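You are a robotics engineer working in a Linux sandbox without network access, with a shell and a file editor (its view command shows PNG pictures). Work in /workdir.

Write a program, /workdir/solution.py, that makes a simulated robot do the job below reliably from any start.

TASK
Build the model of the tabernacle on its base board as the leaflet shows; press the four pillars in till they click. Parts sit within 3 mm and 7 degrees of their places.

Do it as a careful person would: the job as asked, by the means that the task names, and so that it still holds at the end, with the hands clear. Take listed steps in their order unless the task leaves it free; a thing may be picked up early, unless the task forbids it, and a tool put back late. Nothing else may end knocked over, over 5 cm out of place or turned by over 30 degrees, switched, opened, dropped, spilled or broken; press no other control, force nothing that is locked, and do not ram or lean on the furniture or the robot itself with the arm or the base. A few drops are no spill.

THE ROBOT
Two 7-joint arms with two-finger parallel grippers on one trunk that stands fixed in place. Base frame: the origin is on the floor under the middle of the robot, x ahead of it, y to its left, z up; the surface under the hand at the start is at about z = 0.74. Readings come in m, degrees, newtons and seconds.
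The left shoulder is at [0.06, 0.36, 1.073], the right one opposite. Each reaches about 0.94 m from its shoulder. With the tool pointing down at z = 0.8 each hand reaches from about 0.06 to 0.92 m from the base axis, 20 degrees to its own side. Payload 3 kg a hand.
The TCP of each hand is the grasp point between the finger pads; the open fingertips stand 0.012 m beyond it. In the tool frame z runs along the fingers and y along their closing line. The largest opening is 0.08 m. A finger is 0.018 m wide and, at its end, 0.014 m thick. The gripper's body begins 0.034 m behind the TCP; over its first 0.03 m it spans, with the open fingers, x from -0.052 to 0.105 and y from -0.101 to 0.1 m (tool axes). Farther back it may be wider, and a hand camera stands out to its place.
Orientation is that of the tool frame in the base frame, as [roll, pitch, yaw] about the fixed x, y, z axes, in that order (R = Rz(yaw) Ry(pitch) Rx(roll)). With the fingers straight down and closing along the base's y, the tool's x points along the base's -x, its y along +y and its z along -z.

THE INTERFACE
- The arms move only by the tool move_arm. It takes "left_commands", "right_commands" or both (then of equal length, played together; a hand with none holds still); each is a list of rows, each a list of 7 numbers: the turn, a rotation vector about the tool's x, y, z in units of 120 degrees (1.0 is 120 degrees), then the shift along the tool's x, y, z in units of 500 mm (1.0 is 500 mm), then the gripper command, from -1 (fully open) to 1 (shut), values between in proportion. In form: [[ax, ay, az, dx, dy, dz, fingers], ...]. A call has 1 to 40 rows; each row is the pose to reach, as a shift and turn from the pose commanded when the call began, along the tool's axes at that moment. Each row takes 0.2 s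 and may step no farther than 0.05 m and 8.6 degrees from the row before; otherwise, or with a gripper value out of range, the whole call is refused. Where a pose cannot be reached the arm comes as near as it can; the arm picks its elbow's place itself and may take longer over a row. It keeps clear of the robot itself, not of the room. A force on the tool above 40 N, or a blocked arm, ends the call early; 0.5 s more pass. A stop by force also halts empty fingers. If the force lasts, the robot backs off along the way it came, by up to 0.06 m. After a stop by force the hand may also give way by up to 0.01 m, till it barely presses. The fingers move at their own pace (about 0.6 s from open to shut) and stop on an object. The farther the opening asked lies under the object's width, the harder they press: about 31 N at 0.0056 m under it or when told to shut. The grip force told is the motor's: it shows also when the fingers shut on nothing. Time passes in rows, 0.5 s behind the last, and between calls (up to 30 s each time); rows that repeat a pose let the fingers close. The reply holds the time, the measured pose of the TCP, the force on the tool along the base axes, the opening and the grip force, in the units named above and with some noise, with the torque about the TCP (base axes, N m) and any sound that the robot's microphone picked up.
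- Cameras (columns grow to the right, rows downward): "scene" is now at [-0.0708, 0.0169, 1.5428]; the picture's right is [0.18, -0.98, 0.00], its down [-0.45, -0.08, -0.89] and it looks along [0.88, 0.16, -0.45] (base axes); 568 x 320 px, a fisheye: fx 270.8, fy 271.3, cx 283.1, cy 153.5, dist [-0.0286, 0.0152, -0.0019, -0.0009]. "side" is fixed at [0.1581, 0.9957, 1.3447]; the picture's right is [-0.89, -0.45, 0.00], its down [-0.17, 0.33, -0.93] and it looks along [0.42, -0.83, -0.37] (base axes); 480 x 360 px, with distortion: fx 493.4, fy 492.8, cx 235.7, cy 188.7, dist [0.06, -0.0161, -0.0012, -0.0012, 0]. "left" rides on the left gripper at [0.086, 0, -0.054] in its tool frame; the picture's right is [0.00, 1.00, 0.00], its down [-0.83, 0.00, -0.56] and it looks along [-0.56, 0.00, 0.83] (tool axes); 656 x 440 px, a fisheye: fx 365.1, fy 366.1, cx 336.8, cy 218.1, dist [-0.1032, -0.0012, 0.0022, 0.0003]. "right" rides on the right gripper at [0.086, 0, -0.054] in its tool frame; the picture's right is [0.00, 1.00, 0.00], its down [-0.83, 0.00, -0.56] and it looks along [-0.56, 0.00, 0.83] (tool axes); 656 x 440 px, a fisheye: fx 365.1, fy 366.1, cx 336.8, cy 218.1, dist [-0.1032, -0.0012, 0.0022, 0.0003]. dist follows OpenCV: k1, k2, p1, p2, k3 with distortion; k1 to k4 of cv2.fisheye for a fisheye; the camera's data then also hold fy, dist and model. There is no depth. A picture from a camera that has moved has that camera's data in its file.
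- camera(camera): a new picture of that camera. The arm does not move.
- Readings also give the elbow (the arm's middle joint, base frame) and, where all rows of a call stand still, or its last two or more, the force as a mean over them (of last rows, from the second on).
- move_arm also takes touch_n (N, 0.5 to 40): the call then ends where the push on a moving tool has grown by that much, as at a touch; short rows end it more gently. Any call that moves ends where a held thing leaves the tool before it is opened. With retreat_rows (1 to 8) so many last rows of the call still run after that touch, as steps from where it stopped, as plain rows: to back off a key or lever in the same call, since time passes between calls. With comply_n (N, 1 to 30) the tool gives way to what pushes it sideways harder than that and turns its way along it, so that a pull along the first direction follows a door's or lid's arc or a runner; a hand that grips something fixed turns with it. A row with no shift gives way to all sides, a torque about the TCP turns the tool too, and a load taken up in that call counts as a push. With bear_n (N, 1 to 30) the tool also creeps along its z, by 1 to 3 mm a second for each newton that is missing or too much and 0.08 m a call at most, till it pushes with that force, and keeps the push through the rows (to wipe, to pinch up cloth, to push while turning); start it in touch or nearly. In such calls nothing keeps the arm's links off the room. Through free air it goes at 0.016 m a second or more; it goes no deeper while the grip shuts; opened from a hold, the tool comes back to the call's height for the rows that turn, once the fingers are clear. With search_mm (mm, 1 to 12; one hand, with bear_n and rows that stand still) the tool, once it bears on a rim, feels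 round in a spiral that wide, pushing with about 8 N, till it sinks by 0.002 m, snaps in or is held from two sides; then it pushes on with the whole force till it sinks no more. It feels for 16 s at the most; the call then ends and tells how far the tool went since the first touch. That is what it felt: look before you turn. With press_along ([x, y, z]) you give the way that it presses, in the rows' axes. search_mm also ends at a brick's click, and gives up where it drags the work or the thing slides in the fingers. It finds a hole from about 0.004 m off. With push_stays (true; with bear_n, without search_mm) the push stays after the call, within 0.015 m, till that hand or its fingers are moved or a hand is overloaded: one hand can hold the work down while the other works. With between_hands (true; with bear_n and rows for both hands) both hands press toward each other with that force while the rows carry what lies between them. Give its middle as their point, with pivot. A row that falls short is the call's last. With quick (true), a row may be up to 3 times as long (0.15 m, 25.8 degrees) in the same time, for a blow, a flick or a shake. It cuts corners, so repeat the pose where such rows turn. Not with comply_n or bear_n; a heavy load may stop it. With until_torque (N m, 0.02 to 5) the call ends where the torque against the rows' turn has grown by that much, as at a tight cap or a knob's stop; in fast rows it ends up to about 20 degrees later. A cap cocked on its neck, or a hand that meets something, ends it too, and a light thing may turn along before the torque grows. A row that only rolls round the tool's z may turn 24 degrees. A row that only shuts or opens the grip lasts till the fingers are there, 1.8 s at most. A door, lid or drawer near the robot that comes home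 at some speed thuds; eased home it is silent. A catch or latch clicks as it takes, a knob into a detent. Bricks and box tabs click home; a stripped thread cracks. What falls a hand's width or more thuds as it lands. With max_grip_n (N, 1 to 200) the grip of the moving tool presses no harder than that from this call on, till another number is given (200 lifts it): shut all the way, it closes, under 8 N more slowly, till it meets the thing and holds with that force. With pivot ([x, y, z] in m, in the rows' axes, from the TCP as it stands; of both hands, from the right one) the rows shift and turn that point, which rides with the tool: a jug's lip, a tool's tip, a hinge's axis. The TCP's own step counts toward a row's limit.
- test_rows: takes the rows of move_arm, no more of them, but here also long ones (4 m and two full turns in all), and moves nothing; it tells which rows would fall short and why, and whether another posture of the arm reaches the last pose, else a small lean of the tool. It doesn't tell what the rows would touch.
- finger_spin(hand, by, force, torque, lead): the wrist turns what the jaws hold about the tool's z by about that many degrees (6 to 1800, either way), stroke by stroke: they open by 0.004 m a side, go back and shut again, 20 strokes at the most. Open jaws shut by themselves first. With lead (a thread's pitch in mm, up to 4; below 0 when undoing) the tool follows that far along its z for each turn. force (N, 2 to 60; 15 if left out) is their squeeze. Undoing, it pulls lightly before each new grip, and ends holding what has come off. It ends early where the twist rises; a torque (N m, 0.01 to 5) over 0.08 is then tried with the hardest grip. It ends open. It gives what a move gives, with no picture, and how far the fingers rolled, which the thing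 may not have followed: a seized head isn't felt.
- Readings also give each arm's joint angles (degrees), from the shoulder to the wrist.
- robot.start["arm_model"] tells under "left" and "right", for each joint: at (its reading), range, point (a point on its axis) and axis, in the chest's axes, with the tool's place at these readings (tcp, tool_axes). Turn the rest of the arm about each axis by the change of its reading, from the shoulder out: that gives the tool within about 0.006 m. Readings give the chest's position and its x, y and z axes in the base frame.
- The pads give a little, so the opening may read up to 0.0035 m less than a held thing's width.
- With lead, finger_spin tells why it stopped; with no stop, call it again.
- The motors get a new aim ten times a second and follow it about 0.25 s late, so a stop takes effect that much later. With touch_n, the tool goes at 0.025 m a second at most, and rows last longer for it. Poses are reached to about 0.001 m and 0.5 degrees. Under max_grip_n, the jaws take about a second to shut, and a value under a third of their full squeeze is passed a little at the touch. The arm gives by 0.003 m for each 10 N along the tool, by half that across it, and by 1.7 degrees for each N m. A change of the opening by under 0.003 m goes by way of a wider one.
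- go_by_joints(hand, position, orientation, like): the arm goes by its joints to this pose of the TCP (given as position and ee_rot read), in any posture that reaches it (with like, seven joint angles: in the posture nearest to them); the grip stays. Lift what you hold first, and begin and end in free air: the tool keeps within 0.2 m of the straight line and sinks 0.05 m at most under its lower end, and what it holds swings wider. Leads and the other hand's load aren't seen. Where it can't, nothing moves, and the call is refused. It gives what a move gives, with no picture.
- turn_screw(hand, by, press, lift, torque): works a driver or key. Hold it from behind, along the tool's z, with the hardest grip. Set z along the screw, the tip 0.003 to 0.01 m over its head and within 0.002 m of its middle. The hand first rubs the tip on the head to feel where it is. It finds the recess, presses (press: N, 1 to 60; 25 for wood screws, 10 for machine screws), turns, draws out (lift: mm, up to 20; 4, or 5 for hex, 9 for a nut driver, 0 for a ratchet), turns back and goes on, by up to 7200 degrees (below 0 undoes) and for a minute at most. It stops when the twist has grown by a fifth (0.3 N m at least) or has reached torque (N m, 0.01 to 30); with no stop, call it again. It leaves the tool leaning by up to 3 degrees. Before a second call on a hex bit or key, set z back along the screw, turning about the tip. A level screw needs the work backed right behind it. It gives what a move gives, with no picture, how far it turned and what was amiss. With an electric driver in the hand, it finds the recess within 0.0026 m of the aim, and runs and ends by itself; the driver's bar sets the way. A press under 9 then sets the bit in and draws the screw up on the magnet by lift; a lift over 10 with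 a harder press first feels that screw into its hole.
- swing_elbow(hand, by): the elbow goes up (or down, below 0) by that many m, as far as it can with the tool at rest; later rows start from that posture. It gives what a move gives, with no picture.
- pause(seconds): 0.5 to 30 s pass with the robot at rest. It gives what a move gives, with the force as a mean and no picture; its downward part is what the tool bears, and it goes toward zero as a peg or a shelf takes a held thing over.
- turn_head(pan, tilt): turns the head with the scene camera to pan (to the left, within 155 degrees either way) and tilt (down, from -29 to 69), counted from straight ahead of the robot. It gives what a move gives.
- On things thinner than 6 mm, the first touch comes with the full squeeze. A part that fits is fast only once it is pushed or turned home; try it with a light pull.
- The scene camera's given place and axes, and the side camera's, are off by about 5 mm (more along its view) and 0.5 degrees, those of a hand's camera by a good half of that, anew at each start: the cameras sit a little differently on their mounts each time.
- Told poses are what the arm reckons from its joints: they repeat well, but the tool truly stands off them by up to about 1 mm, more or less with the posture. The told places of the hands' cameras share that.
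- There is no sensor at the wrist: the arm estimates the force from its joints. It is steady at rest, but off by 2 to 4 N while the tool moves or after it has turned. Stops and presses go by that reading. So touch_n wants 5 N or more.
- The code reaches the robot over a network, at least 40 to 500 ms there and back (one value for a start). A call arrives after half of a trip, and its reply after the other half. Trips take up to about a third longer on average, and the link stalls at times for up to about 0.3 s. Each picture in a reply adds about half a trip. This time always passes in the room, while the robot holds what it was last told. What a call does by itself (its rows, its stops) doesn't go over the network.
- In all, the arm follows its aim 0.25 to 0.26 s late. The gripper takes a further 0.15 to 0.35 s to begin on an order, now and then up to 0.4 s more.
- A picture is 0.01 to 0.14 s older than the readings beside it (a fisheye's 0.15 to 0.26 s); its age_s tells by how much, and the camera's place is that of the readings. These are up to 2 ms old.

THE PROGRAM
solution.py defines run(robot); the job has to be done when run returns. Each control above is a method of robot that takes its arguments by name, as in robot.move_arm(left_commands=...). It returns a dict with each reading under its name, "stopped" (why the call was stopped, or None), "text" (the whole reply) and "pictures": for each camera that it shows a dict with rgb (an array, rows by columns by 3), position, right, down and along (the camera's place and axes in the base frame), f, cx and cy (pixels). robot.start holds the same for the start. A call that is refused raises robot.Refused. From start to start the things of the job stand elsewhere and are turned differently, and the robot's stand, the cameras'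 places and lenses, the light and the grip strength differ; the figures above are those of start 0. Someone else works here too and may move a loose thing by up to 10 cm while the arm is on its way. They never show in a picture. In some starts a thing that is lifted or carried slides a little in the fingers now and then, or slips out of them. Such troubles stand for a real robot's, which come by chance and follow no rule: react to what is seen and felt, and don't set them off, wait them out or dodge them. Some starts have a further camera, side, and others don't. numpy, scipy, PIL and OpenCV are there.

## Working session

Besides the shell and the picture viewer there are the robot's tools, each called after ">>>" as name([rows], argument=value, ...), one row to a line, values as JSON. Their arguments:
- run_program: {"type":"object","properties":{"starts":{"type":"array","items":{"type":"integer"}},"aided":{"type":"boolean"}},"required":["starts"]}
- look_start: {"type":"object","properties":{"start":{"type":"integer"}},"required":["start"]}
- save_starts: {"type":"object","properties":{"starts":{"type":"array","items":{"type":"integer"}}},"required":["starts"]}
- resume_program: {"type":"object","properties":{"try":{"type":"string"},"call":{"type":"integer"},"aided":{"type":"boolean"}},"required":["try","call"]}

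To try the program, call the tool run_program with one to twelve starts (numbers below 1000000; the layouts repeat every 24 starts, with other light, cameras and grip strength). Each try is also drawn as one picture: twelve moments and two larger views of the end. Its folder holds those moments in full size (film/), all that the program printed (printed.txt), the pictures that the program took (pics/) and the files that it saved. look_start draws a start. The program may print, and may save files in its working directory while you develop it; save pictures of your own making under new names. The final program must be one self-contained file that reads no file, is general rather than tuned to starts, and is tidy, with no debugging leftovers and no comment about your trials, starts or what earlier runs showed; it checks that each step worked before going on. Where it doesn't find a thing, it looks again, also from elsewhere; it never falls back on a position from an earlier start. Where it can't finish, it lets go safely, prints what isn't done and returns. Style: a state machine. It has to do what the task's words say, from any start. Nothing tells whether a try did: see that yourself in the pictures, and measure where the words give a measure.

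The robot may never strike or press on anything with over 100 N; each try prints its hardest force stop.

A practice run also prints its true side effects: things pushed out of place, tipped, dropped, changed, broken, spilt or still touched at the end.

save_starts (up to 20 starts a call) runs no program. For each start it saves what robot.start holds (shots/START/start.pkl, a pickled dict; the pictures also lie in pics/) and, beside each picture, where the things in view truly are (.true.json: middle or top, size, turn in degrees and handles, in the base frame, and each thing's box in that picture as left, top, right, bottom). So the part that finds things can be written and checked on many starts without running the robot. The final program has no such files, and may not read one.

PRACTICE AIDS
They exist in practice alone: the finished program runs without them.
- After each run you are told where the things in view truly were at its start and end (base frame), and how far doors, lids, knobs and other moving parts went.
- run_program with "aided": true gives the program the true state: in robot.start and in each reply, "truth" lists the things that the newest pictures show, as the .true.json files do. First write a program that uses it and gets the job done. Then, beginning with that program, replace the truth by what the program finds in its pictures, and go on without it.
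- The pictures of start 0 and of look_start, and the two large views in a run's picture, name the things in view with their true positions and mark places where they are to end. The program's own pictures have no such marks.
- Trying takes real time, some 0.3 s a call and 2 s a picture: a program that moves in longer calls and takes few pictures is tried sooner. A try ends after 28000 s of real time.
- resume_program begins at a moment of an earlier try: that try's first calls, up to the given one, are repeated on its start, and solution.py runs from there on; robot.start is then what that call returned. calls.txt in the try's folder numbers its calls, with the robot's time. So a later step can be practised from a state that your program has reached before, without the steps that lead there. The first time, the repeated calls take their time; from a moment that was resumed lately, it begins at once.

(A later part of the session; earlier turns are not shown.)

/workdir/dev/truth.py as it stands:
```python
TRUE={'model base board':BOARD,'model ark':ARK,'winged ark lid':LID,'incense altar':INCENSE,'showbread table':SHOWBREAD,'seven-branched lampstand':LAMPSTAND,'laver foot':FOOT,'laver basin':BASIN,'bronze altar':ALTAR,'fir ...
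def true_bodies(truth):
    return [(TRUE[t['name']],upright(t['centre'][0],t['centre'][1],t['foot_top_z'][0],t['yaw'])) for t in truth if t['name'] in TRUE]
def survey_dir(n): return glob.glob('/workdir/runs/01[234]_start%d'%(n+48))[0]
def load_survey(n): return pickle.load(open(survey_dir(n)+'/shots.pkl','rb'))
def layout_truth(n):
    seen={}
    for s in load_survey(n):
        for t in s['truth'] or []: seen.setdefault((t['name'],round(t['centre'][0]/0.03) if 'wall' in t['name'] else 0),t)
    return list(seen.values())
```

```bash
cd /workdir; cat src/e_scene.py; cat dev/lib.py; cat dev/ed.py
```

```text
# ---------------------------------------------------------------- what is known of the scene

ON_TOP = shift(z=TABLE_TOP)
ON_TABLE = spread_of((4, 4, 0.7), (0.2, 0.2, 8))
FALLEN = spread_of((3, 3, 1.5), (5, 5, 8))
IN_HOST = spread_of((2, 2, 0.5), (3, 3, 2))
SEATED = spread_of((1, 1, 0.3), (0.4, 0.4, 2))
IN_RACK = spread_of((1.5, 0.5, 0.5), (2, 0.1, 0.7))
LOADS = {BOARD: [], LEAFLET: [], RACK: list(zip(RACK_LOAD, RACK_SPOTS)), HOLDER: [(PILLAR, spot) for spot in HOLDER_SPOTS]}
BRIGHT = {PAINT[paint] for paint in ('gold', 'bronze', 'flame', 'water', 'red', 'purple')}
LANDMARKS = {BOARD: (['wood'], BOARD_TOP), RACK: (['grey', 'gold', 'red', 'purple'], 30), HOLDER: (['grey', 'gold'], 19)}


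class Thing:
    """A thing on the table. Its host is what it stands in, and its place is set once it is known to sit in the model.

    Grips that have failed on it are kept, so that others are tried first.
    """

    def __init__(self, kind, pose, host=None):
        self.kind, self.pose, self.host, self.place = kind, pose, host, None
        self.home, self.detours, self.failed_grips = pose, 0, []

    @property
    def seat(self):
        return self.place and self.place.seat

    @property
    def fallen(self):
        """Whether it is neither in a host nor upright on the table."""
        return not self.host and (lean_of(self.pose) > 5 or abs(self.pose[2, 3] - TABLE_TOP) > 4 * MM)

    @property
    def body(self):
        return Body(self.kind.shape, self.pose)

    @property
    def boxes(self):
        return self.kind.boxes.at(self.pose)

    @property
    def root(self):
        return self.host.root if self.host else self

    def rides_on(self, other):
        return self is other or (self.host is not None and self.host.rides_on(other))


class Scene:
    """The table, the fixed things round it and the things on it. A thing that is lost or in a hand has no pose."""

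    def __init__(self):
        self.top, self.low, self.high, self.things = TABLE_TOP, None, None, []
        self.table, self.room = None, Boxes.of([])
        self.unknown = Boxes.of([(800, 0, 600, 1600, 0, TABLE_TOP / MM + 100)])

    def all(self, kind):
        return [thing for thing in self.things if thing.kind is kind]

    def one(self, kind):
        return next(iter(self.all(kind)), None)

    def present(self, without=()):
        return [thing for thing in self.things if thing.pose is not None and thing not in without]

    def riders(self, thing):
        return [other for other in self.present() if other.rides_on(thing)]

    def bodies(self, without=()):
        return [thing.body for thing in self.present(without)] + [self.table]

    def obstacles(self, without=()):
        placed = (thing.boxes if thing.kind is LEAFLET else thing.boxes.columns() for thing in self.present(without))
        return sum(placed, self.room + self.unknown)

    def move(self, thing, pose):
        """Gives a thing a new pose, and all that rides on it with it."""
        change = nudge(six_of(pose @ inverse(thing.pose)))
        for other in self.riders(thing):
            other.pose = change @ other.pose

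    @contextlib.contextmanager
    def supposing(self, thing, pose):
        before = [(other, other.pose) for other in self.riders(thing)]
        self.move(thing, pose)
        yield
        for other, pose in before:
            other.pose = pose

    def inside(self, points, margin=0.0):
        return np.all((points[..., :2] > self.low + margin) & (points[..., :2] < self.high - margin), -1)

    def evidence(self, views, without=()):
        bodies = self.bodies(without)
        return [Evidence(view, bodies) for view in views]

    def confirm(self, views, thing, reach=5, more=()):
        """Refines the pose of a thing, and first that of what it stands in; says whether it is seen about there."""
        if thing.host and not self.confirm(views, thing.host, reach, more) and thing.host.host is None:
            return False
        return self.refine(views, thing, reach, more)

    def refine(self, views, thing, reach=5, more=()):
        """Refines the pose of one thing; a panel may lean either way in its groove of the rack."""
        kind, start, others = thing.kind, thing.place.pose if thing.place else thing.pose, self.bodies([thing]) + list(more)
        if thing.host and thing.host.kind is RACK:
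            starts = [upright(*start[:3, 3], yaw_of(start)) @ turn('x', lean) for lean in (0, -4, 4)] if reach > 3 else [start]
            fit = max((Fit(views, Body(kind.shape, pose), others, IN_RACK, 2.5) for pose in starts), key=lambda fit: fit.quality)
        elif thing.host:
            fit = best_fit(views, Body(kind.shape, start), others, SEATED if thing.place else IN_HOST, reach)
        elif thing.fallen:
            fit = best_fit(views, thing.body, others, FALLEN, reach, shift(*thing.body.centre))
        else:
            if kind in FURNITURE and reach > 3:
                yaws = yaw_of(start) + kind.yaws(15 if kind.round else 9) - (0 if kind.round else 180 / kind.turns)
                match = locate(self.evidence(views, [thing]), kind.shape, start[:3, 3], ON_TOP, yaws, 0.012)
                if match.share < 0.1:
                    return False
                start, reach = match.pose, 2.5
            fit = best_fit(views, Body(kind.shape, start), others, ON_TABLE, reach)
        if fit.quality > 0.25:
            self.move(thing, fit.pose)
        return fit.quality > 0.25

    def sits(self, views, thing, pose):
        """Whether the views show a thing at this pose in its seat about as well as at any pose near it, or hide it there."""
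        body, others = Body(thing.kind.shape, pose), self.bodies([thing])
        seated = Fit(views, body, others, SEATED, 1.8)
        if seated.quality > 0.6 or sum(outline.worth.sum() for outline in seated.outlines) < 15:
            return True
        return seated.quality > max(0.25, best_fit(views, body, others, IN_HOST * (1, 1, 6, 2, 2, 2), 4).quality - 0.15)

    def find_table(self, views):
        """Finds the table top. The room's wall stands at its right edge, and unknown things on the table to its left."""
        evidence = [Evidence(view, []) for view in views]
        plans = [Plan(evidence, self.top, [PAINT[paint] for paint in paints]) for paints in (['table'], ['table', 'warm table'])]
        blue, bluish = (plan.patches(cv2.medianBlur(plan.gain, 5) > 0.22) for plan in plans)
        if not blue:
            return False
        outline = np.concatenate(blue + [max(bluish, key=lambda patch: cv2.contourArea(np.float32(patch)))])
        self.low, self.high = outline.min(0), outline.max(0)
        (front, right), (_, left), top = self.low / MM, self.high / MM, self.top / MM
        slab = (front + 260, (left + right) / 2, 520, left - right, top - 30, top)
        self.table = Body(Shape(block(*slab, 'table'), 1.0), np.eye(4))
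        self.room = Boxes.of([slab, (front + 200, left + 400, 600, 800, top - 30, top),
                              (600, right - 107, 1600, 200, 0, 2500), (front - 500, right - 70, 740, 200, 0, 2500),
                              (front + 625, 0, 200, 2000, 0, 2500)])
        plan = Plan(evidence, self.top, [PAINT['paper']])
        beside = (Plan.POINTS[..., 1] > self.high[1] + 0.02) & (Plan.POINTS[..., 0] > self.low[0] - 0.02)
        for patch in plan.patches(beside & (plan.count > 0) & (plan.gain < 0.15)):
            low, high = patch.min(0) / MM, patch.max(0) / MM
            self.room += Boxes.of([(*(low + high) / 2, *(high - low), top, top + 100)])
        return bool(np.all(self.high - self.low > (0.15, 0.7)))

    def find_stand(self, views, kind):
        """Finds the board, the rack or the holder, with all that it carries, by its paints, its silhouette and its edges."""
        stand = self.one(kind)
        riders = self.riders(stand) if stand else []
        loads = [(thing.kind, inverse(stand.pose) @ thing.pose) for thing in riders if thing is not stand] if stand else LOADS[kind]
        shape, evidence, (paints, height) = loaded(kind, loads), self.evidence(views, riders), LANDMARKS[kind]
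        plan = Plan(evidence, self.top + height * MM, [PAINT[paint] for paint in paints])
        matches = [locate(evidence, shape, place, ON_TOP, np.arange(0, 360 / (1 if stand else kind.turns), 8), 0.4 * shape.radius)
                   for place in plan.peaks(1.2 * shape.radius, 3, self.inside(Plan.POINTS))]
        best = max(matches, key=lambda match: match.gain, default=None)
        if best is None or best.share < 0.15:
            return False
        if not stand:
            stand = Thing(kind, best.pose)
            self.things += [stand] + [Thing(load, best.pose @ spot, stand) for load, spot in loads]
        fits = []
        for yaw in (0, 180) if kind is BOARD else (0,):
            self.move(stand, best.pose @ turn('z', yaw))
            fits.append(Fit(views, stand.body, self.bodies([stand]), ON_TABLE, 8))
        self.move(stand, max(fits, key=lambda fit: fit.quality).pose)
        return True

    def find_leaflet(self, views):
        """Finds the leaflet by its foot: the long line behind the board where the table ends and white paper begins."""
        board, leaflet = self.one(BOARD), self.one(LEAFLET)
        evidence = [Evidence(view, [board.body]) for view in views]
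        blue, white = (Plan(evidence, self.top, [PAINT[paint]]).gain > 0.2 for paint in ('table', 'paper'))
        line = Plan.POINTS[np.roll(blue, 1, 0) & np.roll(white, -1, 0) & self.inside(Plan.POINTS, 0.03)]
        line = line[(line[:, 0] > board.pose[0, 3]) & (np.abs(line[:, 1] - board.pose[1, 3]) < 0.3)]
        if len(line) < 60:
            return False
        line = line[np.abs(line[:, 0] - np.median(line[:, 0])) < 0.012]
        slope, offset = np.polyfit(line[:, 1], line[:, 0], 1)
        middles = np.percentile(line[:, 1], (1, 99)) + np.array([1, -1]) * LEAFLET.shape.high[1]
        bodies = [Body(LEAFLET.shape, upright(offset + slope * y, y, self.top, -np.degrees(slope))) for y in middles]
        fit = max((Fit(views, body, self.bodies([leaflet]), ON_TABLE, 8) for body in bodies), key=lambda fit: fit.quality)
        if fit.quality < 0.3:
            return False
        if leaflet:
            leaflet.pose = fit.pose
        else:
            self.things.append(Thing(LEAFLET, fit.pose))
        return True

    def find_furniture(self, views):
        """Gives each small part that is missing the likeliest of the unexplained patches on the table."""
        missing = [thing for thing in self.things if thing.kind in FURNITURE and thing.pose is None]
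        evidence = self.evidence(views)
        paints = {solid.paint for thing in missing for solid in thing.kind.shape.solids} & BRIGHT
        places = Plan(evidence, self.top + 0.012, paints).peaks(0.03, len(missing) + 4, self.inside(Plan.POINTS, -0.005))
        matches = [(thing, match_resting(evidence, thing.kind.shape, place, ON_TOP, thing.kind.yaws(15), 0.016))
                   for thing in missing for place in places]
        for thing, match in sorted(matches, key=lambda pair: -pair[1].gain):
            if match.share < 0.12 or thing.pose is not None:
                continue
            if all(np.linalg.norm(match.pose[:2, 3] - other.pose[:2, 3]) > 0.022 for other in self.present()):
                thing.pose = locate(evidence, thing.kind.shape, match.pose[:3, 3], ON_TOP, thing.kind.yaws(15), 0.008).pose

    def strays(self, evidence, kind):
        """The places of unexplained patches with the colours of a kind, on the table and at the height of the board."""
        paints, size = {solid.paint for solid in kind.shape.solids} & BRIGHT, max(0.03, kind.shape.radius)
        plans = [Plan(evidence, self.top + height, paints) for height in (0.008, 0.027)]
        plans[0].gain = np.where(self.over_board(Plan.POINTS), plans[1].gain, plans[0].gain)
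        return plans[0].peaks(size, 3, self.inside(Plan.POINTS, -0.005))

    def over_board(self, points, margin=0.0):
        board = self.one(BOARD).pose
        return np.all(np.abs((points[..., :2] - board[:2, 3]) @ board[:2, :2]) < BOARD.shape.high[:2] + margin, -1)

    def recognise(self, views, thing, near, goals):
        """Finds how a part stands or lies near a place: on the table, on the board, or at one of the goals."""
        evidence, others, kind, shape = self.evidence(views), self.bodies(), thing.kind, thing.kind.shape
        guesses = [(Match(evidence, shape, apply(goal.pose, shape.centre), [goal.pose[:3, :3]], 2 * MM), goal.host)
                   for goal in goals if np.linalg.norm(goal.pose[:2, 3] - near[:2]) < 0.1]
        for place in [place for place in self.strays(evidence, kind) if np.linalg.norm((place - near)[:2]) < 0.09][:2]:
            floors = [0] * bool(not self.over_board(place, -0.012)) + [BOARD_TOP * MM] * bool(self.over_board(place, 0.012))
            for floor, rest in itertools.product(floors, rests_of(kind)):
                yaws = kind.yaws(15) if lean_of(rest) < 5 else np.arange(0, 360, 15)
                guesses.append((locate(evidence, shape, place, shift(z=self.top + floor) @ rest, yaws, 0.012 + 0.3 * shape.radius), None))
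        guesses = sorted((guess for guess in guesses if guess[0].share > 0.12), key=lambda guess: -guess[0].gain)
        best = 0.35
        for match, host in guesses[:8]:
            body = Body(shape, match.pose)
            fit = best_fit(views, body, others, FALLEN, 3, shift(*body.centre))
            score = fit.quality * (match.gain / guesses[0][0].gain) ** 0.5 + 0.08 * (lean_of(match.pose) < 5)
            if score > best:
                best, thing.pose, thing.host = score, fit.pose, host
        if thing.pose is not None and not thing.host and lean_of(thing.pose) < 8 and abs(thing.pose[2, 3] - self.top) < 3 * MM:
            thing.pose = upright(*thing.pose[:2, 3], self.top, yaw_of(thing.pose))
import glob,pickle,os,time
_root=os.path.dirname(os.path.dirname(os.path.abspath(__file__)))
for _f in sorted(glob.glob(_root+'/src/*.py')): exec(compile(open(_f).read(),_f,'exec'))
np.set_printoptions(precision=3, suppress=True, linewidth=200)
def pose_of(p,R):
    T=np.eye(4); T[:3,:3]=R; T[:3,3]=p; return T
def view_of(s,mount=np.eye(4),bal=1): return View(s["side"],s["pic"],pose_of(s["p"],s["R"]),s.get("gap",0.08),mount,bal)
def draw(view,outs,poses,sc=2.5,crop=None,gain=1.2):
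    im=np.clip(view.rgb*gain,0,255).astype(np.uint8)[...,::-1]
    x0,y0=0,0
    if crop is not None:
        x0,y0,x1,y1=crop; im=cv2.copyMakeBorder(im,300,300,300,300,0)[y0+300:y1+300,x0+300:x1+300]
    im=cv2.resize(im,None,fx=sc,fy=sc,interpolation=cv2.INTER_CUBIC)
    for o,P in zip(outs,poses):
        if not len(o.index): continue
        px=view.project(apply(P,o.points)); m=o.misses(inverse(view.pose)@P)
        for p,w,mm in zip(px,o.weight,m):
            c=(0,255,0) if (w>0 and abs(mm)<1) else (0,0,255)
            cv2.circle(im,tuple(int(round(v*16)) for v in (p-[x0,y0]+0.5)*sc-0.5),16,c,-1,cv2.LINE_AA,4)
    return im
def tile(ims,cols):
    h=max(i.shape[0] for i in ims); w=max(i.shape[1] for i in ims); rows=-(-len(ims)//cols)
    M=np.zeros((rows*h,cols*w,3),np.uint8)
    for k,i in enumerate(ims): M[(k//cols)*h:(k//cols)*h+i.shape[0],(k%cols)*w:(k%cols)*w+i.shape[1]]=i
    return M
def repoint(solids,origin):
    # sample points of a re-dimensioned shape
    E=[[(a,b) for a,b,*_ in s.edges()] for s in solids]
    A=np.array([E[int(i)][int(n)][0] for i,n,_ in origin]); B=np.array([E[int(i)][int(n)][1] for i,n,_ in origin])
    return A+(B-A)*origin[:,2:3]
exec(open(_root+'/dev/truth.py').read())
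KINDS={k.name:k for k in (BOARD,RACK,HOLDER,LEAFLET,PILLAR)+FURNITURE+WALLS+CURTAINS}
_D={}
def load_dump(run):
    if run not in _D:
        d=pickle.load(open(('/workdir/runs/'+run)+'/dump.pkl','rb'))
        for s in d['shots']: s['pic']['rgb']=cv2.imdecode(s['pic']['rgb'],1)
        _D[run]=d
    return _D[run]
def place_of(t,seat):
    return min((Goal(seat.spot@turn('z',y),t.host,seat.depth,seat) for y in np.arange(0,360,360/t.kind.turns)),key=lambda g:apart(g.pose,t.pose)[1])
def scene_of(d):
    sc=Scene(); seats=leaflet_seats()
    if d['low'] is None: return sc
    sc.low,sc.high=d['low'],d['high']; sc.room=Boxes(*d['room']); sc.unknown=Boxes.of([])
    c=sc.room.frames[0,:3,3]*1e3; h=sc.room.halves[0]*1e3
    sc.table=Body(Shape(block(c[0],c[1],2*h[0],2*h[1],c[2]-h[2],c[2]+h[2],'table'),1.0),np.eye(4))
    sc.things[:]=[Thing(KINDS[t[0]],t[1]) for t in d['things']]
    for t,(k,p,h,s,home,det) in zip(sc.things,d['things']):
        t.host=None if h is None else sc.things[h]; t.home=home; t.detours=det
    for t,(k,p,h,s,home,det) in zip(sc.things,d['things']):
        if s is not None: t.place=place_of(t,seats[s])
    return sc
def shot_view(run,i):
    D=load_dump(run); s=D['shots'][i]; k=0 if s['side']=='right' else 1
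    return view_of(s,D['end']['mounts'][k],np.median(D['end']['bal'][k] or [np.ones(3)],0))
_M=pickle.load(open('/workdir/dev/mounts.pkl','rb')) if os.path.exists('/workdir/dev/mounts.pkl') else {}
def shot_view(run,i):
    D=load_dump(run); s=D['shots'][i]; k=0 if s['side']=='right' else 1
    return view_of(s,_M.get(run,D['end']['mounts'])[k],np.median(D['end']['bal'][k] or [np.ones(3)],0))
def sub(path,a,b,cnt=1):
    path='/workdir/'+(path if '/' in path else __import__('glob').glob('/workdir/src/'+path+'*')[0][9:])
    s=open(path).read(); assert a in s,(path,a); open(path,'w').write(s.replace(a,b,cnt))
```

```bash
cd /workdir; python3 dev/lg.py 028_start112 840 900 f | cut -c1-900; echo; python3 dev/lg.py 028_start110 968 1020 f | cut -c1-900; cat dev/wrap.py
```

```text
SLIDE 841 |p141 panel rack r7 q0.94 [0.1 0.4 0] [0 0.1 -0.2] n536;
CHOOSE 846 => right red screen seat cost 1.5 slant 0 open 14/22 at [671.3 92.7 745.3] to [710.5 -236.7 773.8] (0s);
APPROACH 846 |p142 panel rack r5 q0.89 [0.2 0.8 0.3] [-0.1 0.1 0] n414; red screen r2 q0.09 [-0.1 0 0] [0.2 0 0] n137; red screen r2 q0.09 [-0.2 0 0] [-0.4 0 0] n132; red screen r2 q0.73 [-0.1 0.1 -0.1] [-0.3 0 -0.1] n143; purple veil r2 q0.79 [-0.4 0 -0.2] [0 0 0.1] n99; purple veil r2 q0.79 [-0.4 -0.1 -0.2] [3.9 0 0.1] n99; purple veil r2 q0.75 [-0.4 0.1 0] [-3.8 0 0.1] n98;
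GRASP 856 |p143 panel rack r2 q0.94 [0 -0.1 -0.1] [0 0.1 0] n396; red screen r2 q0.79 [-0.1 0 0.1] [0.1 0 -0.1] n142; shut 12.9 for 14.0;
CARRY 862 |p144 B r2 q0.74 [0.2 0 0.2] [0 0.1 0] n222; red screen hand r2 q0.73 [0.2 -0.1 -0.1] [0 -0.4 0.1] n114;
ALIGN 868 call 871 move_arm touch heard: pop, pop; feel -> [0.2 0 78.2] F [-1. -0.6 -0.9] gap 12.9; |p145 B r2 q0.69 [-0.1 -0.2 0] [0 0 0] n231; red screen hand r2 q0.68 [-0.2 -0.1 0.1] [0.2 1. 0.1] n115; red screen hand r4 q0.69 [-0.1 -0.1 0] [0.2 1.2 0.2] n115; red screen hand r4 q0.69 [-0.3 -0.1 -3.9] [0.2 1.1 0.2] n115; red screen hand r4 q0.59 [-1.1 -0.1 -5.4] [0 3.3 0.1] n113; red screen hand r4 q0.46 [2.3 -0.3 -10.2] [-0.2 1.1 0.1] n110; feel -> [-0.7 0 78.6] F [0.2 0.1 1.1] gap 12.9; |p146 B r2 q0.62 [-0.2 0.3 -0.2] [-0.1 0.1 0] n349; B r1 q0.62 [-0.2 0.3 -0.2] [-0.1 0.1 0] n348; B r4 q0.62 [-0.2 0.3 -0.2] [-0.1 0.1 0] n346; red screen hand r2 q0.68 [-0.4 0 0.1] [0 0.9 0.2] n114; red screen hand r4 q0.69 [-0.3 0 0] [0 1.1 0.2] n115; red screen hand r4 q0.69 [-0.6 0 -3.7] [0 0.9 0.2] n116; red screen hand r4 q0.45 [2.5 -0.1 -5.7] [0.1 2.4 0.2] n112; red screen hand r4 q0.34 [4.2 -
INSERT 886 call 887 move_arm stopped: heard: snap, pop, pop; call 889 move_arm stopped: heard: pop; feel -> [-1. 0.8 11.6] F [9. -2.6 9.6] gap 12.9;
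ALIGN 894 |p148 B r2 q0.67 [-0.1 -0.2 0.3] [0.1 0 0] n287; red screen hand r2 q0.27 [-0.5 -0.3 -0.1] [0 1. -0.4] n83; red screen hand r4 q0.51 [-0.9 0.3 -3.] [0 4.7 0.1] n81; red screen hand r4 q0.61 [-1.4 0.1 -4.7] [0 7.1 0.3] n77; red screen hand r4 q0.62 [-2.1 0.1 -8.4] [0 7. 0.3] n77; red screen hand r4 q0.36 [1.8 0.1 -11.9] [0 6.9 0.3] n78; |p149 B r2 q0.66 [0.1 0.1 0] [0 0 0] n310; red screen hand r2 q0.49 [-1.5 0.1 -1.] [0 0.7 0] n74; red screen hand r4 q0.59 [0 0.1 -2.4] [0 1.1 0.1] n74; red screen hand r4 q0.43 [4.8 0 -5.8] [0 2. 0.3] n76; red screen hand r4 q0.57 [-1.4 0.1 -7.7] [0 3.9 0.1] n73; red screen hand r4 q0.62 [-2.4 0 -12.1] [0 3. 0.3] n74; |p150 B r2 q0.64 [0.1 0 0] [0 -0.1 0] n274; red screen hand r2 q0.57 [0 -0.1 -0.2] [0 0.3 0] n68; red screen hand r4 q0.58 [0.6 -0.1 -0.7] [0 0.5 0] n69; red screen hand r4 q0.56 [-0.2 -0.1 -3.7] [0 1.5 0.1] n70; red screen hand r4


SLIDE 968 |p161 panel rack r7 q0.93 [1. 0.5 0] [0 0 0] n525;
CHOOSE 973 => right red screen seat cost 3.9 slant 11 open 14/17 at [673. 145. 746.4] to [714.8 -220.8 774.8] (0s);
APPROACH 973 |p162 panel rack r5 q0.88 [0 1. -0.1] [0 0 0.1] n347; red screen r2 q0.12 [-0.5 -0.1 0] [0.6 0 0.1] n120; red screen r2 q0.07 [-0.6 0 -0.1] [-0.4 0 0] n179; red screen r2 q0.77 [-0.5 0.2 -0.1] [-0.4 0 -0.3] n130; purple veil r2 q0.80 [0.1 0 -0.1] [-0.1 0 0.1] n106; purple veil r2 q0.44 [0.1 0 -0.2] [3.5 0 0.6] n104; purple veil r2 q0.26 [0 0.4 0.1] [-1.9 0 0] n94;
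GRASP 982 |p163 panel rack r2 q0.94 [0.1 0 0.2] [0 0 0] n315; red screen r2 q0.79 [-0.1 0.1 0] [0.1 0 0.1] n132; shut 13.3 for 14.0;
CARRY 988 |p164 B r2 q0.48 [-0.8 0.2 -0.1] [0 0.1 0] n296; B r1 q0.49 [-0.8 0.2 -0.1] [0 0.1 0] n298; B r4 q0.48 [-0.8 0.2 -0.1] [0 0.1 0] n303; red screen hand r2 q0.58 [0.3 0 0.4] [-0.1 -0.4 -0.1] n117; red screen hand r4 q0.59 [0.2 0 0.6] [-0.1 -0.4 -0.1] n117; red screen hand r4 q0.61 [-1.4 0 -1.7] [-0.1 0.1 -0.1] n118; red screen hand r4 q0.61 [-2.2 0.1 -5.4] [-0.1 0.1 -0.2] n117; red screen hand r4 q0.60 [-3. 0.1 -9.2] [-0.1 0.1 -0.2] n117;
ALIGN 994 call 996 move_arm touch heard: pop; feel -> [0.5 -0.1 88.5] F [-1. -2.1 -0.7] gap 13.3; |p165 B r2 q0.59 [0.2 0.6 -0.1] [0.1 0.1 0] n207; B r1 q0.59 [0.2 0.6 0] [0.1 0.1 0] n207; B r4 q0.60 [0.2 0.6 0] [0.1 0.1 0] n204; red screen hand r2 q0.58 [0.3 -0.1 0.4] [-0.2 -0.4 0] n121; red screen hand r4 q0.60 [0.1 0 0.9] [-0.1 -0.4 0] n119; red screen hand r4 q0.61 [-1.4 0.1 -1.4] [-0.1 0 0] n119; red screen hand r4 q0.61 [-2.1 0.1 -5.2] [-0.1 0 -0.1] n119; red screen hand r4 q0.41 [-2.4 0 -7.4] [0 3.7 -0.1] n119; feel -> [0.6 0.3 88.3] F [1.1 0.6 -0.5] gap 13.3; |p166 B r2 q0.64 [0 -0.2 -0.1] [0 0 0] n190; red screen hand r2 q0.58 [0.4 -0.1 0.5] [0 -0.6 0] n117; red screen hand r4 q0.59 [0.1 -0.1 0.9] [0 -0.7 0.1] n118; red screen hand r4 q0.60 [-1.4 0.1 -1.4] [-0.1 -0.2 -0.1] n121; red screen hand r4 q0.59 [-2.2 0.1 -5.2] [-0.1 -0.2 -0.1] n120; red screen hand r4 q0.44 [-2.2 0 -7.8
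INSERT 1014 feel -> [0.3 0.5 12.9] F [-4. -1.5 5.9] gap 13.3;


# ======== dev wrapper ========
import pickle, time, traceback, io, sys
np.set_printoptions(precision=1, suppress=True, linewidth=200)
_LOG=open('log.txt','w'); _SHOTS=[]; _B=[]; _CALLS=[0]; _T=[0]; _TRUTH=[None]
_KINDS={k.name:k for k in (BOARD,RACK,HOLDER,LEAFLET,PILLAR)+FURNITURE+WALLS+CURTAINS}
def log(*a): print(*a,file=_LOG,flush=True)
def _snap_scene(b):
    sc=b.scene; T=sc.things
    return dict(low=sc.low,high=sc.high,room=(sc.room.frames,sc.room.halves),things=[(t.kind.name,t.pose,T.index(t.host) if t.host else None,b.seats.index(t.seat) if t.seat else None,t.home,t.detours) for t in T],
        mounts=[a.mount for a in b.arms],bal=[list(a.balances) for a in b.arms],prep=list(b.preparations),held=b.held,open=[a.opening for a in b.arms],
        move=b.move and dict(thing=T.index(b.move.thing),grip=b.move.grip,goal=b.move.goal.pose,side=b.move.arm.side))
class _Robot:
    def __init__(s,r): s._r=r; s.start=r.start; s.Refused=r.Refused
    def __getattr__(s,name):
        f=getattr(s._r,name)
        def g(**kw):
            _CALLS[0]+=1
            try: rep=f(**kw)
            except s.Refused as e: log('   REFUSED',name,e); raise
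            _T[0]=rep.get('t',_T[0])
            if name=='camera':
                _TRUTH[0]=rep.get('truth'); b=_B[0]; a=[a for a in b.arms if a.side==kw['camera']][0]
                _SHOTS.append(dict(call=_CALLS[0],side=a.side,pic=rep['pictures'][a.side],p=a.pose[:3,3],R=a.pose[:3,:3],gap=a.gap,truth=rep.get('truth'),state=_snap_scene(b),tag=b._state))
                log('   pic',len(_SHOTS)-1,'call',_CALLS[0])
            heard=[l for l in rep.get('text','').splitlines() if l.startswith('heard')]
            if rep.get('stopped') or heard: log('   call',_CALLS[0],name,'stopped:',(rep.get('stopped') or '')[:90],*heard)
            return rep
        return g
_Fit=Fit
class Fit(_Fit):
    def __init__(s,views,body,others,spread,reach,frame=None):
        _Fit.__init__(s,views,body,others,spread,reach,frame)
        name=[k for k,v in _KINDS.items() if v.shape is body.shape]
        log('   fit',name[0] if name else '?','hand' if frame is not None else '','r%.0f q%.2f'%(reach,s.quality),s.six[:3]*1e3,s.six[3:6],'n%d'%sum(o.worth.sum() for o in s.outlines))
_locate=locate
def locate(*a):
    m=_locate(*a); log('   locate share %.2f'%m.share); return m
_bp=by_planks
def by_planks(view,wall,*a):
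    r=_bp(view,wall,*a); d=six_of(inverse(wall.pose)@r[0]); log('   planks x %.1f z %.1f tilt %.1f share %.2f'%(d[0]*1e3,d[2]*1e3,d[4],r[1])); return r
_cal=calibrate
def calibrate(*a):
    r=_cal(*a); log('   calibrate',len(a[0]),six_of(r[0])*[1e3,1e3,1e3,1,1,1],'z %.1f q %.2f'%(r[1][2,3]*1e3,r[2])); return r
_feel=Arm.feel
def _f(s,*a,**k):
    r=_feel(s,*a,**k); b=_B[0]
    if b.held is not None: log('   feel ->',(s.pose@b.held-b.move.goal.pose)[:3,3]*1e3,'F',s.force,'gap %.1f'%(s.gap*1e3))
    return r
Arm.feel=_f
_shut=Arm.shut
def _s(s,l,w):
    r=_shut(s,l,w); log('   shut %.1f for %.1f'%(s.gap*1e3,w*1e3)); return r
Arm.shut=_s
_step=Arm.step
def _st(s,target,*a,**k):
    d0=six_of(inverse(target)@s.pose); r=_step(s,target,*a,**k); d=six_of(inverse(target)@s.pose)
    if r and not k: _STEPS.append((_CALLS[0],d0,d))
    return r
Arm.step=_st; _STEPS=[]
_CKPT={}
def _wrap(name):
    f=getattr(Builder,name)
    def g(s):
        s._state=name; t0=time.process_time()
        if name=='choose': _CKPT[_CALLS[0]]=_snap_scene(s)
        m=s.move
        log('%s call %d t %.0f'%(name.upper(),_CALLS[0],_T[0]))
        r=f(s)
        if name=='choose' and s.move:
            m=s.move; T=m.thing.pose@m.grip
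            log('  => %s %s %s cost %.1f slant %.0f open %.0f/%.0f at %s to %s (%.0fs)'%(m.arm.side,m.thing.kind.name,'SLIDE' if m.slides else 'seat' if m.goal.seat else 'ASIDE',m.cost,np.degrees(np.arccos(min(1,-T[2,2]))),m.width*1e3,m.opening*1e3,m.thing.pose[:3,3]*1e3,m.goal.pose[:3,3]*1e3,time.process_time()-t0))
        return r
    setattr(Builder,name,g)
for _st in State: _wrap(_st.value)
_setback=Builder.setback
def _sb(s,what,state): log('SETBACK',what); print('[%d]'%_CALLS[0],end=' '); return _setback(s,what,state)
Builder.setback=_sb
def _restore(b,d):
    sc=b.scene; sc.low,sc.high=d['low'],d['high']; sc.room=Boxes(*d['room']); sc.unknown=Boxes.of([])
    c=np.round(sc.room.frames[0,:3,3]*1e3,3); h=sc.room.halves[0]*1e3
    sc.table=Body(Shape(block(c[0],c[1],2*h[0],2*h[1],c[2]-h[2],c[2]+h[2],'table'),1.0),np.eye(4))
    sc.things[:]=[Thing(_KINDS[t[0]],t[1]) for t in d['things']]
    for t,(k,p,h,s,home,det) in zip(sc.things,d['things']):
        t.host=None if h is None else sc.things[h]; t.home=home; t.detours=det
    for t,(k,p,h,s,home,det) in zip(sc.things,d['things']):
        if s is not None: t.place=min((Goal(b.seats[s].spot@turn('z',y),t.host,b.seats[s].depth,b.seats[s]) for y in np.arange(0,360,360/t.kind.turns)),key=lambda g:apart(g.pose,t.pose)[1])
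    for a,m,bal,o in zip(b.arms,d['mounts'],d['bal'],d['open']): a.mount,a.balances,a.opening=m,bal,o
    b.sounds+=['snap']*sum(t.seat is not None for t in sc.all(PILLAR))
    b.preparations={k:v for k,v in b.preparations.items() if k in d['prep']}
def run(robot):
    b=Builder(_Robot(robot)); _B.append(b); t0=time.time()
    if RESUME:
        import base64
        _CALLS[0]=RESUME[0]; _restore(b,pickle.loads(base64.b64decode(RESUME[1]))); b.survey=lambda: State.CHOOSE
    try: b.run()
    except Exception: print(traceback.format_exc()[-1500:]); log(traceback.format_exc())
    finally:
        for s in _SHOTS: s['pic']=dict(s['pic'],rgb=cv2.imencode('.png',np.asarray(s['pic']['rgb']))[1])
        pickle.dump(dict(shots=_SHOTS,ckpt=_CKPT,steps=_STEPS,end=_snap_scene(b)),open('dump.pkl','wb'))
        print('calls %d sim %.0f s real %.0f s open seats %d'%(_CALLS[0],_T[0],time.time()-t0,len(b.open_seats())))
```

```bash
cd /workdir; cat src/c_edges.py
```

```text
# ---------------------------------------------------------------- pictures and their edges

class View:
    """A picture of a hand camera, with the hand as it was at that time."""

    def __init__(self, side, picture, tool, gap, mount, balance):
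        self.side, self.rgb = side, np.asarray(picture['rgb'], np.float32) * np.float32(balance)
        self.focal = np.array([picture['f'], picture['fy']])
        self.middle = np.array([picture['cx'], picture['cy']])
        self.angles = np.linspace(0, 1.35, 700)
        self.radii = self.angles * np.polyval(np.r_[picture['dist'][3::-1], 1], self.angles ** 2)
        self.told = shift(*apply(tool, CAMERA_AT))
        self.told[:3, :3] = Rotation.from_matrix(np.c_[picture['right'], picture['down'], picture['along']]).as_matrix()
        self.tool, self.hand = tool, Body(hand_shape(round(gap / MM, 1)), tool)
        self.pose = self.told @ mount
        self.light = cv2.blur(self.rgb.max(2), (7, 7))
        dark = (self.rgb.max(2) < 14).astype(np.uint8)
        rows, columns = np.indices(dark.shape)
        dark &= np.hypot(columns - self.middle[0], rows - self.middle[1]) > 0.45 * dark.shape[1]
        lit = 1 - cv2.morphologyEx(dark, cv2.MORPH_OPEN, np.ones((5, 5), np.uint8))
        self.room = cv2.distanceTransform(np.pad(lit, 1), cv2.DIST_L2, 3)[1:-1, 1:-1]

    def project_own(self, points):
        aside = np.hypot(points[..., 0], points[..., 1]) + 1e-12
        radius = np.interp(np.arctan2(aside, points[..., 2]), self.angles, self.radii, right=9.0)
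        return self.middle + self.focal * points[..., :2] * (radius / aside)[..., None]

    def project(self, points):
        return self.project_own(apply(inverse(self.pose), points))

    def rays(self, pixels):
        flat = (pixels - self.middle) / self.focal
        angle = np.interp(np.linalg.norm(flat, axis=-1), self.radii, self.angles)[..., None]
        return np.concatenate([unit(flat) * np.sin(angle), np.cos(angle)], -1) @ self.pose[:3, :3].T

    def margin(self, pixels):
        """How many pixels each place lies inside the lit picture."""
        return sample(self.room, pixels)

    @property
    def eye(self):
        return self.pose[:3, 3]


def sample(image, pixels):
    """The image's values at pixel places of any array shape; zero outside of it."""
    flat = np.asarray(pixels, np.float32).reshape(-1, 2)
    padded = np.zeros((len(flat) // 512 * 512 + 512, 2), np.float32)
    padded[:len(flat)] = flat
    values = cv2.remap(image, padded.reshape(-1, 512, 2), None, cv2.INTER_LINEAR)
    return values.reshape(len(padded), -1)[:len(flat)].reshape(np.shape(pixels)[:-1] + image.shape[2:])


def tint(rgb):
    """Colour without brightness, on a scale where a colour cast is only an offset."""
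    logs = np.log(np.asarray(rgb, np.float32) + 10)
    return logs - logs.mean(-1, keepdims=True)


TINTS = tint(list(COLOURS.values()))
LIGHTNESS = np.log(np.mean(list(COLOURS.values()), 1))


class Outline:
    """The edge points of a body that a view should show, and where the picture does show them."""

    def __init__(self, view, body, others):
        self.view, shape = view, body.shape
        sight = shape.points - apply(inverse(body.pose), view.eye)
        left, right = np.sum(sight * shape.left, 1) < 0, np.sum(sight * shape.right, 1) < 0
        index = np.flatnonzero(np.where(shape.facet, left != right, left | right))
        points = apply(body.pose, shape.points[index])
        pixels = view.project(points)
        along = view.project(points + shape.tangents[index] @ body.pose[:3, :3].T * MM) - pixels
        keep = (view.margin(pixels) > 5) & (np.linalg.norm(along, axis=1) > 0.25)
        index, points, pixels, along = index[keep], points[keep], pixels[keep], along[keep]
        across = unit(along) @ np.array([[0.0, 1.0], [-1.0, 0.0]])
        probes = view.rays(pixels + np.array([-1.6, -0.3, 0.3, 1.6])[:, None, None] * across).reshape(-1, 3)
        depth, paint, normal, owner = (a.reshape((5, len(index)) + a.shape[1:]) for a in cast(
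            view.eye, np.r_[probes, unit(points - view.eye)], [body] + others))
        seen = (depth[4] > np.linalg.norm(points - view.eye, axis=1) - 0.4 * MM) & (owner[1:3] == 0).any(0)
        seen &= (paint != PAINT['hidden']).all(0) & (paint[0] == paint[1]) & (paint[2] == paint[3])
        crease = (np.sum(normal[1] * normal[2], 1) < 0.6) & (np.sum(normal[0] * normal[3], 1) < 0.6)
        keep = seen & ((paint[1] != paint[2]) | crease)
        self.index, self.across, self.paints = index[keep], across[keep], paint[1:3, keep]
        self.points = shape.points[self.index]
        self.contrast = TINTS[self.paints[1]] - TINTS[self.paints[0]]
        self.coloured = (np.linalg.norm(self.contrast, axis=1) > 0.2) & (self.paints > 0).all(0)
        self.worth = shape.share[self.index] * np.minimum(1, np.linalg.norm(along[keep], axis=1) / 2)
        self.worth *= np.where(self.paints[0] == self.paints[1], 0.25, 1.0)
        self.worth *= np.clip((sample(view.light, pixels[keep]) - 10) / 25, 0.1, 1)
        self.outer = (owner[1] != owner[2])[keep] & self.coloured
        self.scale = view.focal[0] / np.linalg.norm(points[keep] - view.eye, axis=1)
        outward = (owner[1] == 0)[keep].astype(float) - (owner[2] == 0)[keep]
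        self.swelling = np.c_[outward, outward * self.scale]
        self.found, self.weight = pixels[keep], np.zeros(len(self.index))

    def search(self, pose, reach):
        """Looks across each edge, with the body at this pose, for the likeliest step in colour within reach pixels."""
        self.reach = reach = np.broadcast_to(reach, len(self.index))
        if not len(self.index):
            return self
        pixels = self.view.project(apply(pose, self.points))
        steps = np.arange(-np.ceil(reach.max()) - 3, np.ceil(reach.max()) + 3.1, 0.5)
        line = pixels[:, None] + steps[:, None] * self.across[:, None]
        along = (self.across @ np.array([[0.0, 1.0], [-1.0, 0.0]]))[:, None]
        rgb = sum(sample(self.view.rgb, line + k * along) for k in (-1.2, 0, 1.2)) / 3
        before, after = (rgb[:, :-12] + rgb[:, 2:-10]) / 2, (rgb[:, 10:-2] + rgb[:, 12:]) / 2
        slope = (rgb[:, 7:-5] + rgb[:, 8:-4] - rgb[:, 4:-8] - rgb[:, 5:-7]) / 2
        steps, size = steps[6:-6], np.linalg.norm(self.contrast, axis=1)[:, None]
        match = np.einsum('nkc,nc->nk', tint(after) - tint(before), unit(self.contrast)) / (0.6 * size + 1e-6)
        lighter = (LIGHTNESS[self.paints[1]] - LIGHTNESS[self.paints[0]])[:, None] * (self.paints > 0).all(0)[:, None]
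        plain = np.where((np.abs(lighter) > 0.2) & (lighter * slope.sum(2) < 0), 0.1, 1.0)
        gate = np.where(self.coloured[:, None], np.clip(match, 0, 1) ** 2, plain)
        steep = np.linalg.norm(slope, axis=2)
        strength = np.minimum(steep / (rgb.mean((1, 2))[:, None] + 25), 0.5) ** 0.5 * gate
        peak = (steep >= np.roll(steep, 1, 1)) & (steep >= np.roll(steep, -1, 1)) & (steep > 5)
        peak[:, [0, -1]] = False
        peak &= (np.abs(steps) < reach[:, None] + 0.5) & (self.view.margin(line[:, 6:-6]) > 4)
        score = peak * strength * np.exp(-0.5 * (steps / reach[:, None]) ** 2)
        rows, best = np.arange(len(score)), np.clip(score.argmax(1), 1, len(steps) - 2)
        a, b, c = (steep[rows, best + k] for k in (-1, 0, 1))
        offset = steps[best] + 0.5 * np.clip((a - c) / (2 * (a - 2 * b + c) - 1e-6), -0.5, 0.5)
        self.found = pixels + offset[:, None] * self.across
        self.weight = self.worth * np.clip((strength[rows, best] * peak[rows, best] - 0.1) / 0.35, 0, 1)
        self.weight *= np.where(self.outer, 1.0, np.minimum(1.0, (4 / reach) ** 3))
        return self

    def misses(self, in_camera):
        """How many pixels each found edge lies from the model's, with the body at this pose in the camera's frame."""
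        return np.sum((self.view.project_own(apply(in_camera, self.points)) - self.found) * self.across, 1)


def settle(misses, weights, x, spread, scale, rounds=3):
    """Robust least squares: minimises the weighted misses, with a prior of the given spread around zero."""
    x, spread = np.array(x, float), np.asarray(spread, float)
    steps = np.minimum(spread, 1.0) * 1e-3
    for _ in range(rounds):
        now = misses(x)
        slopes = np.array([(misses(x + step) - now) / step.sum() for step in np.diag(steps)]).T * spread
        robust = weights / (1 + (now / scale) ** 2) ** 2
        normal = slopes.T @ (slopes * robust[:, None]) + np.eye(len(x))
        x -= spread * np.linalg.solve(normal, slopes.T @ (robust * now) + x / spread)
    return x, spread * np.sqrt(np.diag(np.linalg.inv(normal)))


def spread_of(millimetres, degrees):
    """How far a pose may be off along and about its three axes."""
    return np.r_[np.broadcast_to(millimetres, 3) * MM, np.broadcast_to(degrees, 3)]


def agreement(outlines, misses):
    """The share of the expected edges that are found where they should be."""
    hits = np.concatenate([outline.weight for outline in outlines]) * np.exp(-0.5 * (misses / 1.2) ** 2)
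    return hits.sum() / (sum(outline.worth.sum() for outline in outlines) + 3)


class Fit:
    """The pose of a body refined by the edges that some views show within reach mm of its own.

    The spread is meant in the frame, else in the body's axes. The outline may swell or shrink a little, in pixels
    and in size, so that this isn't taken for a change in distance.
    """

    SWELL = (0.3, 0.12 * MM)

    def __init__(self, views, body, others, spread, reach, frame=None):
        frame = body.pose if frame is None else frame
        within = inverse(frame) @ body.pose
        cameras = [inverse(view.pose) @ frame for view in views]

        def misses(x):
            return np.concatenate([outline.misses(camera @ nudge(x[:6]) @ within) + outline.swelling @ x[6:]
                                   for outline, camera in zip(outlines, cameras)])

        x, self.pose = np.zeros(8), body.pose
        for number, power in enumerate(np.linspace(1, 0, 5)):
            if number % 2 == 0:
                outlines = [Outline(view, Body(body.shape, self.pose), others + [view.hand]) for view in views]
            for outline in outlines:
                outline.search(self.pose, 2 * np.clip(reach * MM * outline.scale / 2, 2, 20) ** power)
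            weights, reaches = (np.concatenate([getattr(o, name) for o in outlines]) for name in ('weight', 'reach'))
            x, self.doubt = settle(misses, 0.5 * weights, x, np.r_[spread, self.SWELL], reaches / 2.5)
            self.pose = frame @ nudge(x[:6]) @ within
        self.six, self.outlines, self.quality = x, outlines, agreement(outlines, misses(x))


def best_fit(views, body, others, spread, reach, frame=None):
    """A fit within that reach; if it is poor, the best of it and of fits with other reaches."""
    best = Fit(views, body, others, spread, reach, frame)
    for factor in (0.5, 1.8):
        if best.quality < 0.62:
            other = Fit(views, body, others, spread, factor * reach, frame)
            best = other if other.quality > best.quality + 0.03 else best
    return best


def by_planks(view, wall, others, least, most):
    """The pose of a wall moved in its own plane till the joints of its planks and its lower end lie on lines in the picture.

    It may be lower by least to most mm. With the pose comes the share of the joints that are seen.
    """
    logs = np.log(cv2.GaussianBlur(view.rgb, (0, 0), 0.7) + 20)
    slopes = np.linalg.norm(np.dstack([cv2.Sobel(logs, -1, k, 1 - k) / 8 for k in (0, 1)]), axis=2)
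    lines = cv2.GaussianBlur(slopes, (0, 0), 1.3)
    (half, _, top), eye = wall.shape.high / MM, apply(inverse(wall.pose), view.eye) / MM
    near = np.sign(eye[0])
    joints = np.linspace(0.8 - half, half, 200)[:, None] * (near, 0, 0) + top * UP
    plain = np.percentile(sample(lines, view.project(apply(wall.pose, joints * MM))), 40) + 0.002
    marks = [(near * max(x, 0.8 - half), 0, top) for x in np.linspace(-half, half, round(half / 6.25) + 1)]
    weights = [1.0] * len(marks)
    corner = max([(near * (half - 0.2), 0, 10), (near * (half - 4.4), 0, 0)], key=lambda point: near * unit(point - eye)[0])
    sights = apply(wall.pose, (corner + np.outer((-3, 0, 3), (1, 0, 0))) * MM) - view.eye
    if near * eye[0] > half + 5 and np.all(cast(view.eye, unit(sights), others)[0] > np.linalg.norm(sights, axis=1)):
        marks, weights = marks + [corner], weights + [4.0]
    x, _, z = np.transpose(marks)
    along, drop, tilt = (a.reshape(-1, 1) for a in np.meshgrid(*(np.arange(*r) for r in (
        (-6, 6.1, 0.2), (least, most + 0.1, 0.25), (-4, 4.1, 0.5)))))
    points = np.stack([x + along + np.radians(tilt) * (z - top), 0 * x * drop, z - drop - np.radians(tilt) * x], -1)
    seen = np.log(np.clip(sample(lines, view.project(apply(wall.pose, points * MM))) / plain, 1, 12))
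    odd = 0.6 * np.log(1 + (along / 1.2) ** 2 + (drop / 0.6) ** 2) + 0.8 * np.log(1 + (tilt / 0.6) ** 2)
    best = np.argmax(seen @ weights - odd[:, 0])
    change = spot_on(along[best, 0], 0, top - drop[best, 0]) @ turn('y', tilt[best, 0]) @ spot_on(0, 0, -top)
    return wall.pose @ change, np.mean(seen[best] > 0.5)


def pad_edges(view, picture, reach):
    """Where the picture shows the open fingers' dark pads meet their light backs, and the directions across those edges."""
    pixels, along, outward = (view.project(apply(view.tool, PAD_EDGES + offset * MM)) for offset in (0, PAD_ALONG, PAD_OUTWARD))
    across = unit(along - pixels) @ np.array([[0.0, 1.0], [-1.0, 0.0]])
    across *= np.sign(np.sum(across * (outward - pixels), 1))[:, None]
    steps = np.arange(-reach, reach + 0.1, 0.2)
    line = pixels[:, None] + steps[:, None] * across[:, None]
    rise = sample(picture, line + across[:, None]) - sample(picture, line - across[:, None])
    return line[np.arange(len(line)), rise.argmax(1)], across


def calibrate(views, board, doubt, others):
    """Finds how a camera sits on its hand, and the board's pose within the doubt.

    Views of the board from many sides tell how the camera is turned, and the open fingers in them where it is.
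    """
    def cameras(x):
        return [view.told @ nudge(x[6:12]) @ nudge(six) for view, six in zip(views, x[12:].reshape(-1, 6))]

    def misses(x):
        pose = board.pose @ nudge(x[:6])
        pads = views[0].project_own(apply(inverse(views[0].told @ nudge(x[6:12])) @ views[0].tool, PAD_EDGES))
        return np.concatenate([outline.misses(inverse(camera) @ pose) for outline, camera in zip(outlines, cameras(x))]
                              + [np.sum((pads - found) * across, 1)])

    spread = np.r_[doubt, spread_of(3, 0.5), np.tile(spread_of(0.5, 0.08), len(views))]
    x, picture = np.zeros(len(spread)), np.mean([view.rgb for view in views], (0, 3))
    for reach in (30, 18, 10, 6, 4, 3, 2):
        body = Body(board.shape, board.pose @ nudge(x[:6]))
        views[0].pose = views[0].told @ nudge(x[6:12])
        found, across = pad_edges(views[0], picture, max(reach, 8))
        for view, camera in zip(views, cameras(x)):
            view.pose = camera
        outlines = [Outline(view, body, others + [view.hand]).search(body.pose, reach) for view in views]
        weights = np.concatenate([outline.weight for outline in outlines])
        scales = np.maximum(reach / 2.5, np.r_[np.full(len(weights), 0.8), np.full(len(found), 3)])
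        x = settle(misses, np.r_[0.5 * weights, np.ones(len(found))], x, spread, scales, 2)[0]
    on_board, on_pads = np.split(misses(x), [-len(found)])
    return nudge(x[6:12]), board.pose @ nudge(x[:6]), min(agreement(outlines, on_board), np.mean(np.abs(on_pads) < 1))
```

```bash
cd /workdir; cat dev/t38.py; python3 dev/lg.py 028_start115 700 1200 s | cut -c1-700; grep -h "panel rack r2" runs/028_*/log.txt | awk '{print $5}' | sort | uniq -c | head -12
```

```text
import sys; sys.path.insert(0,'dev')
from lib import *
import lib
np.set_printoptions(precision=1)
for run in sorted(os.path.basename(r) for r in glob.glob('runs/028_*'))[1:][int(sys.argv[1])::2]:
    D=load_dump(run); S=D['shots']; out=run[9:]; n=0
    for i,s in enumerate(S[:-1]):
        st=s['state']
        if s['tag']=='carry': n=0
        if s['tag']!='insert': continue
        n+=1
        if S[i+1]['tag']!='check': continue
        kind=KINDS[st['things'][st['move']['thing']][0]]; v=shot_view(run,i); sc=scene_of(st)
        B0=sc.one(BOARD).pose; sc.confirm([v],sc.one(BOARD),2.5,[Body(kind.shape,v.tool@st['held'])]); G=sc.one(BOARD).pose@inverse(B0)@st['move']['goal']
        P,q=by_planks(v,Body(kind.shape,v.tool@st['held']),sc.bodies(),-4,18)
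        N=v.tool@inverse(st['move']['grip']); sg=np.sign(G[:3,0]@v.tool[:3,0])
        e=six_of(inverse(G)@P); c=six_of(inverse(N)@P)
        out+=' | %s%s n%d al%+.1f ac%+.1f yaw%+.1f pl%+.1f'%(s['side'][0],kind.name[0].upper(),n,sg*e[0]*1e3,sg*e[1]*1e3,e[5],sg*c[0]*1e3)
    print(out,flush=True); lib._D.clear()
 [-0.3 -0.2 13.4] [0.3 0.8 0.6]
724 right long wall seat cost 0.6 slant 0 [0 0.5 13.1] [0.6 -0.5 0.3]
753 right end wall seat cost 0.1 slant 0 [0 -0.4 13.1] [-0.2 0.6 1.]
785 left short wall seat cost 0.0 slant 0 [0.1 -0.3 13.1] [0.3 -0.5 -0.2]
821 left long wall seat cost 1.3 slant 5 [0.8 0.1 13.3] [0.8 0.8 9.7] [0.8 -0.7 9.7] [0.5 0.8 8.7] [-0.4 0.9 9.5] [0.3 1.1 9.1] [0.6 -1.6 10.4] [1.5 0.3 10.1] [-0.3 1. 8.8] [0.6 1.9 8.4] [0 -2. 10.1] !!SETBACK a move ended early: the long wall does not go in RECOVER948 [0.3 -0.3 12.7] [0.4 0.4 10.1] [0.5 0.3 9.7] [0.9 0.1 10] [-0.2 0.5 9.8] [-0.3 2. 1.6]
1008 left red screen SLIDE cost 3.4 slant 0
1028 right red screen seat cost 2.2 slant 5 [-0.3 -0.4 15.3] [-0.5 0.4 10.3]
1062 right purple veil seat cost 0.1 slant 4 [0.6 -0.7 15.] [0.2 0.2 9.3]
1091 right panel rack SLIDE cost 2.9 slant 0 INSPECT1107
```

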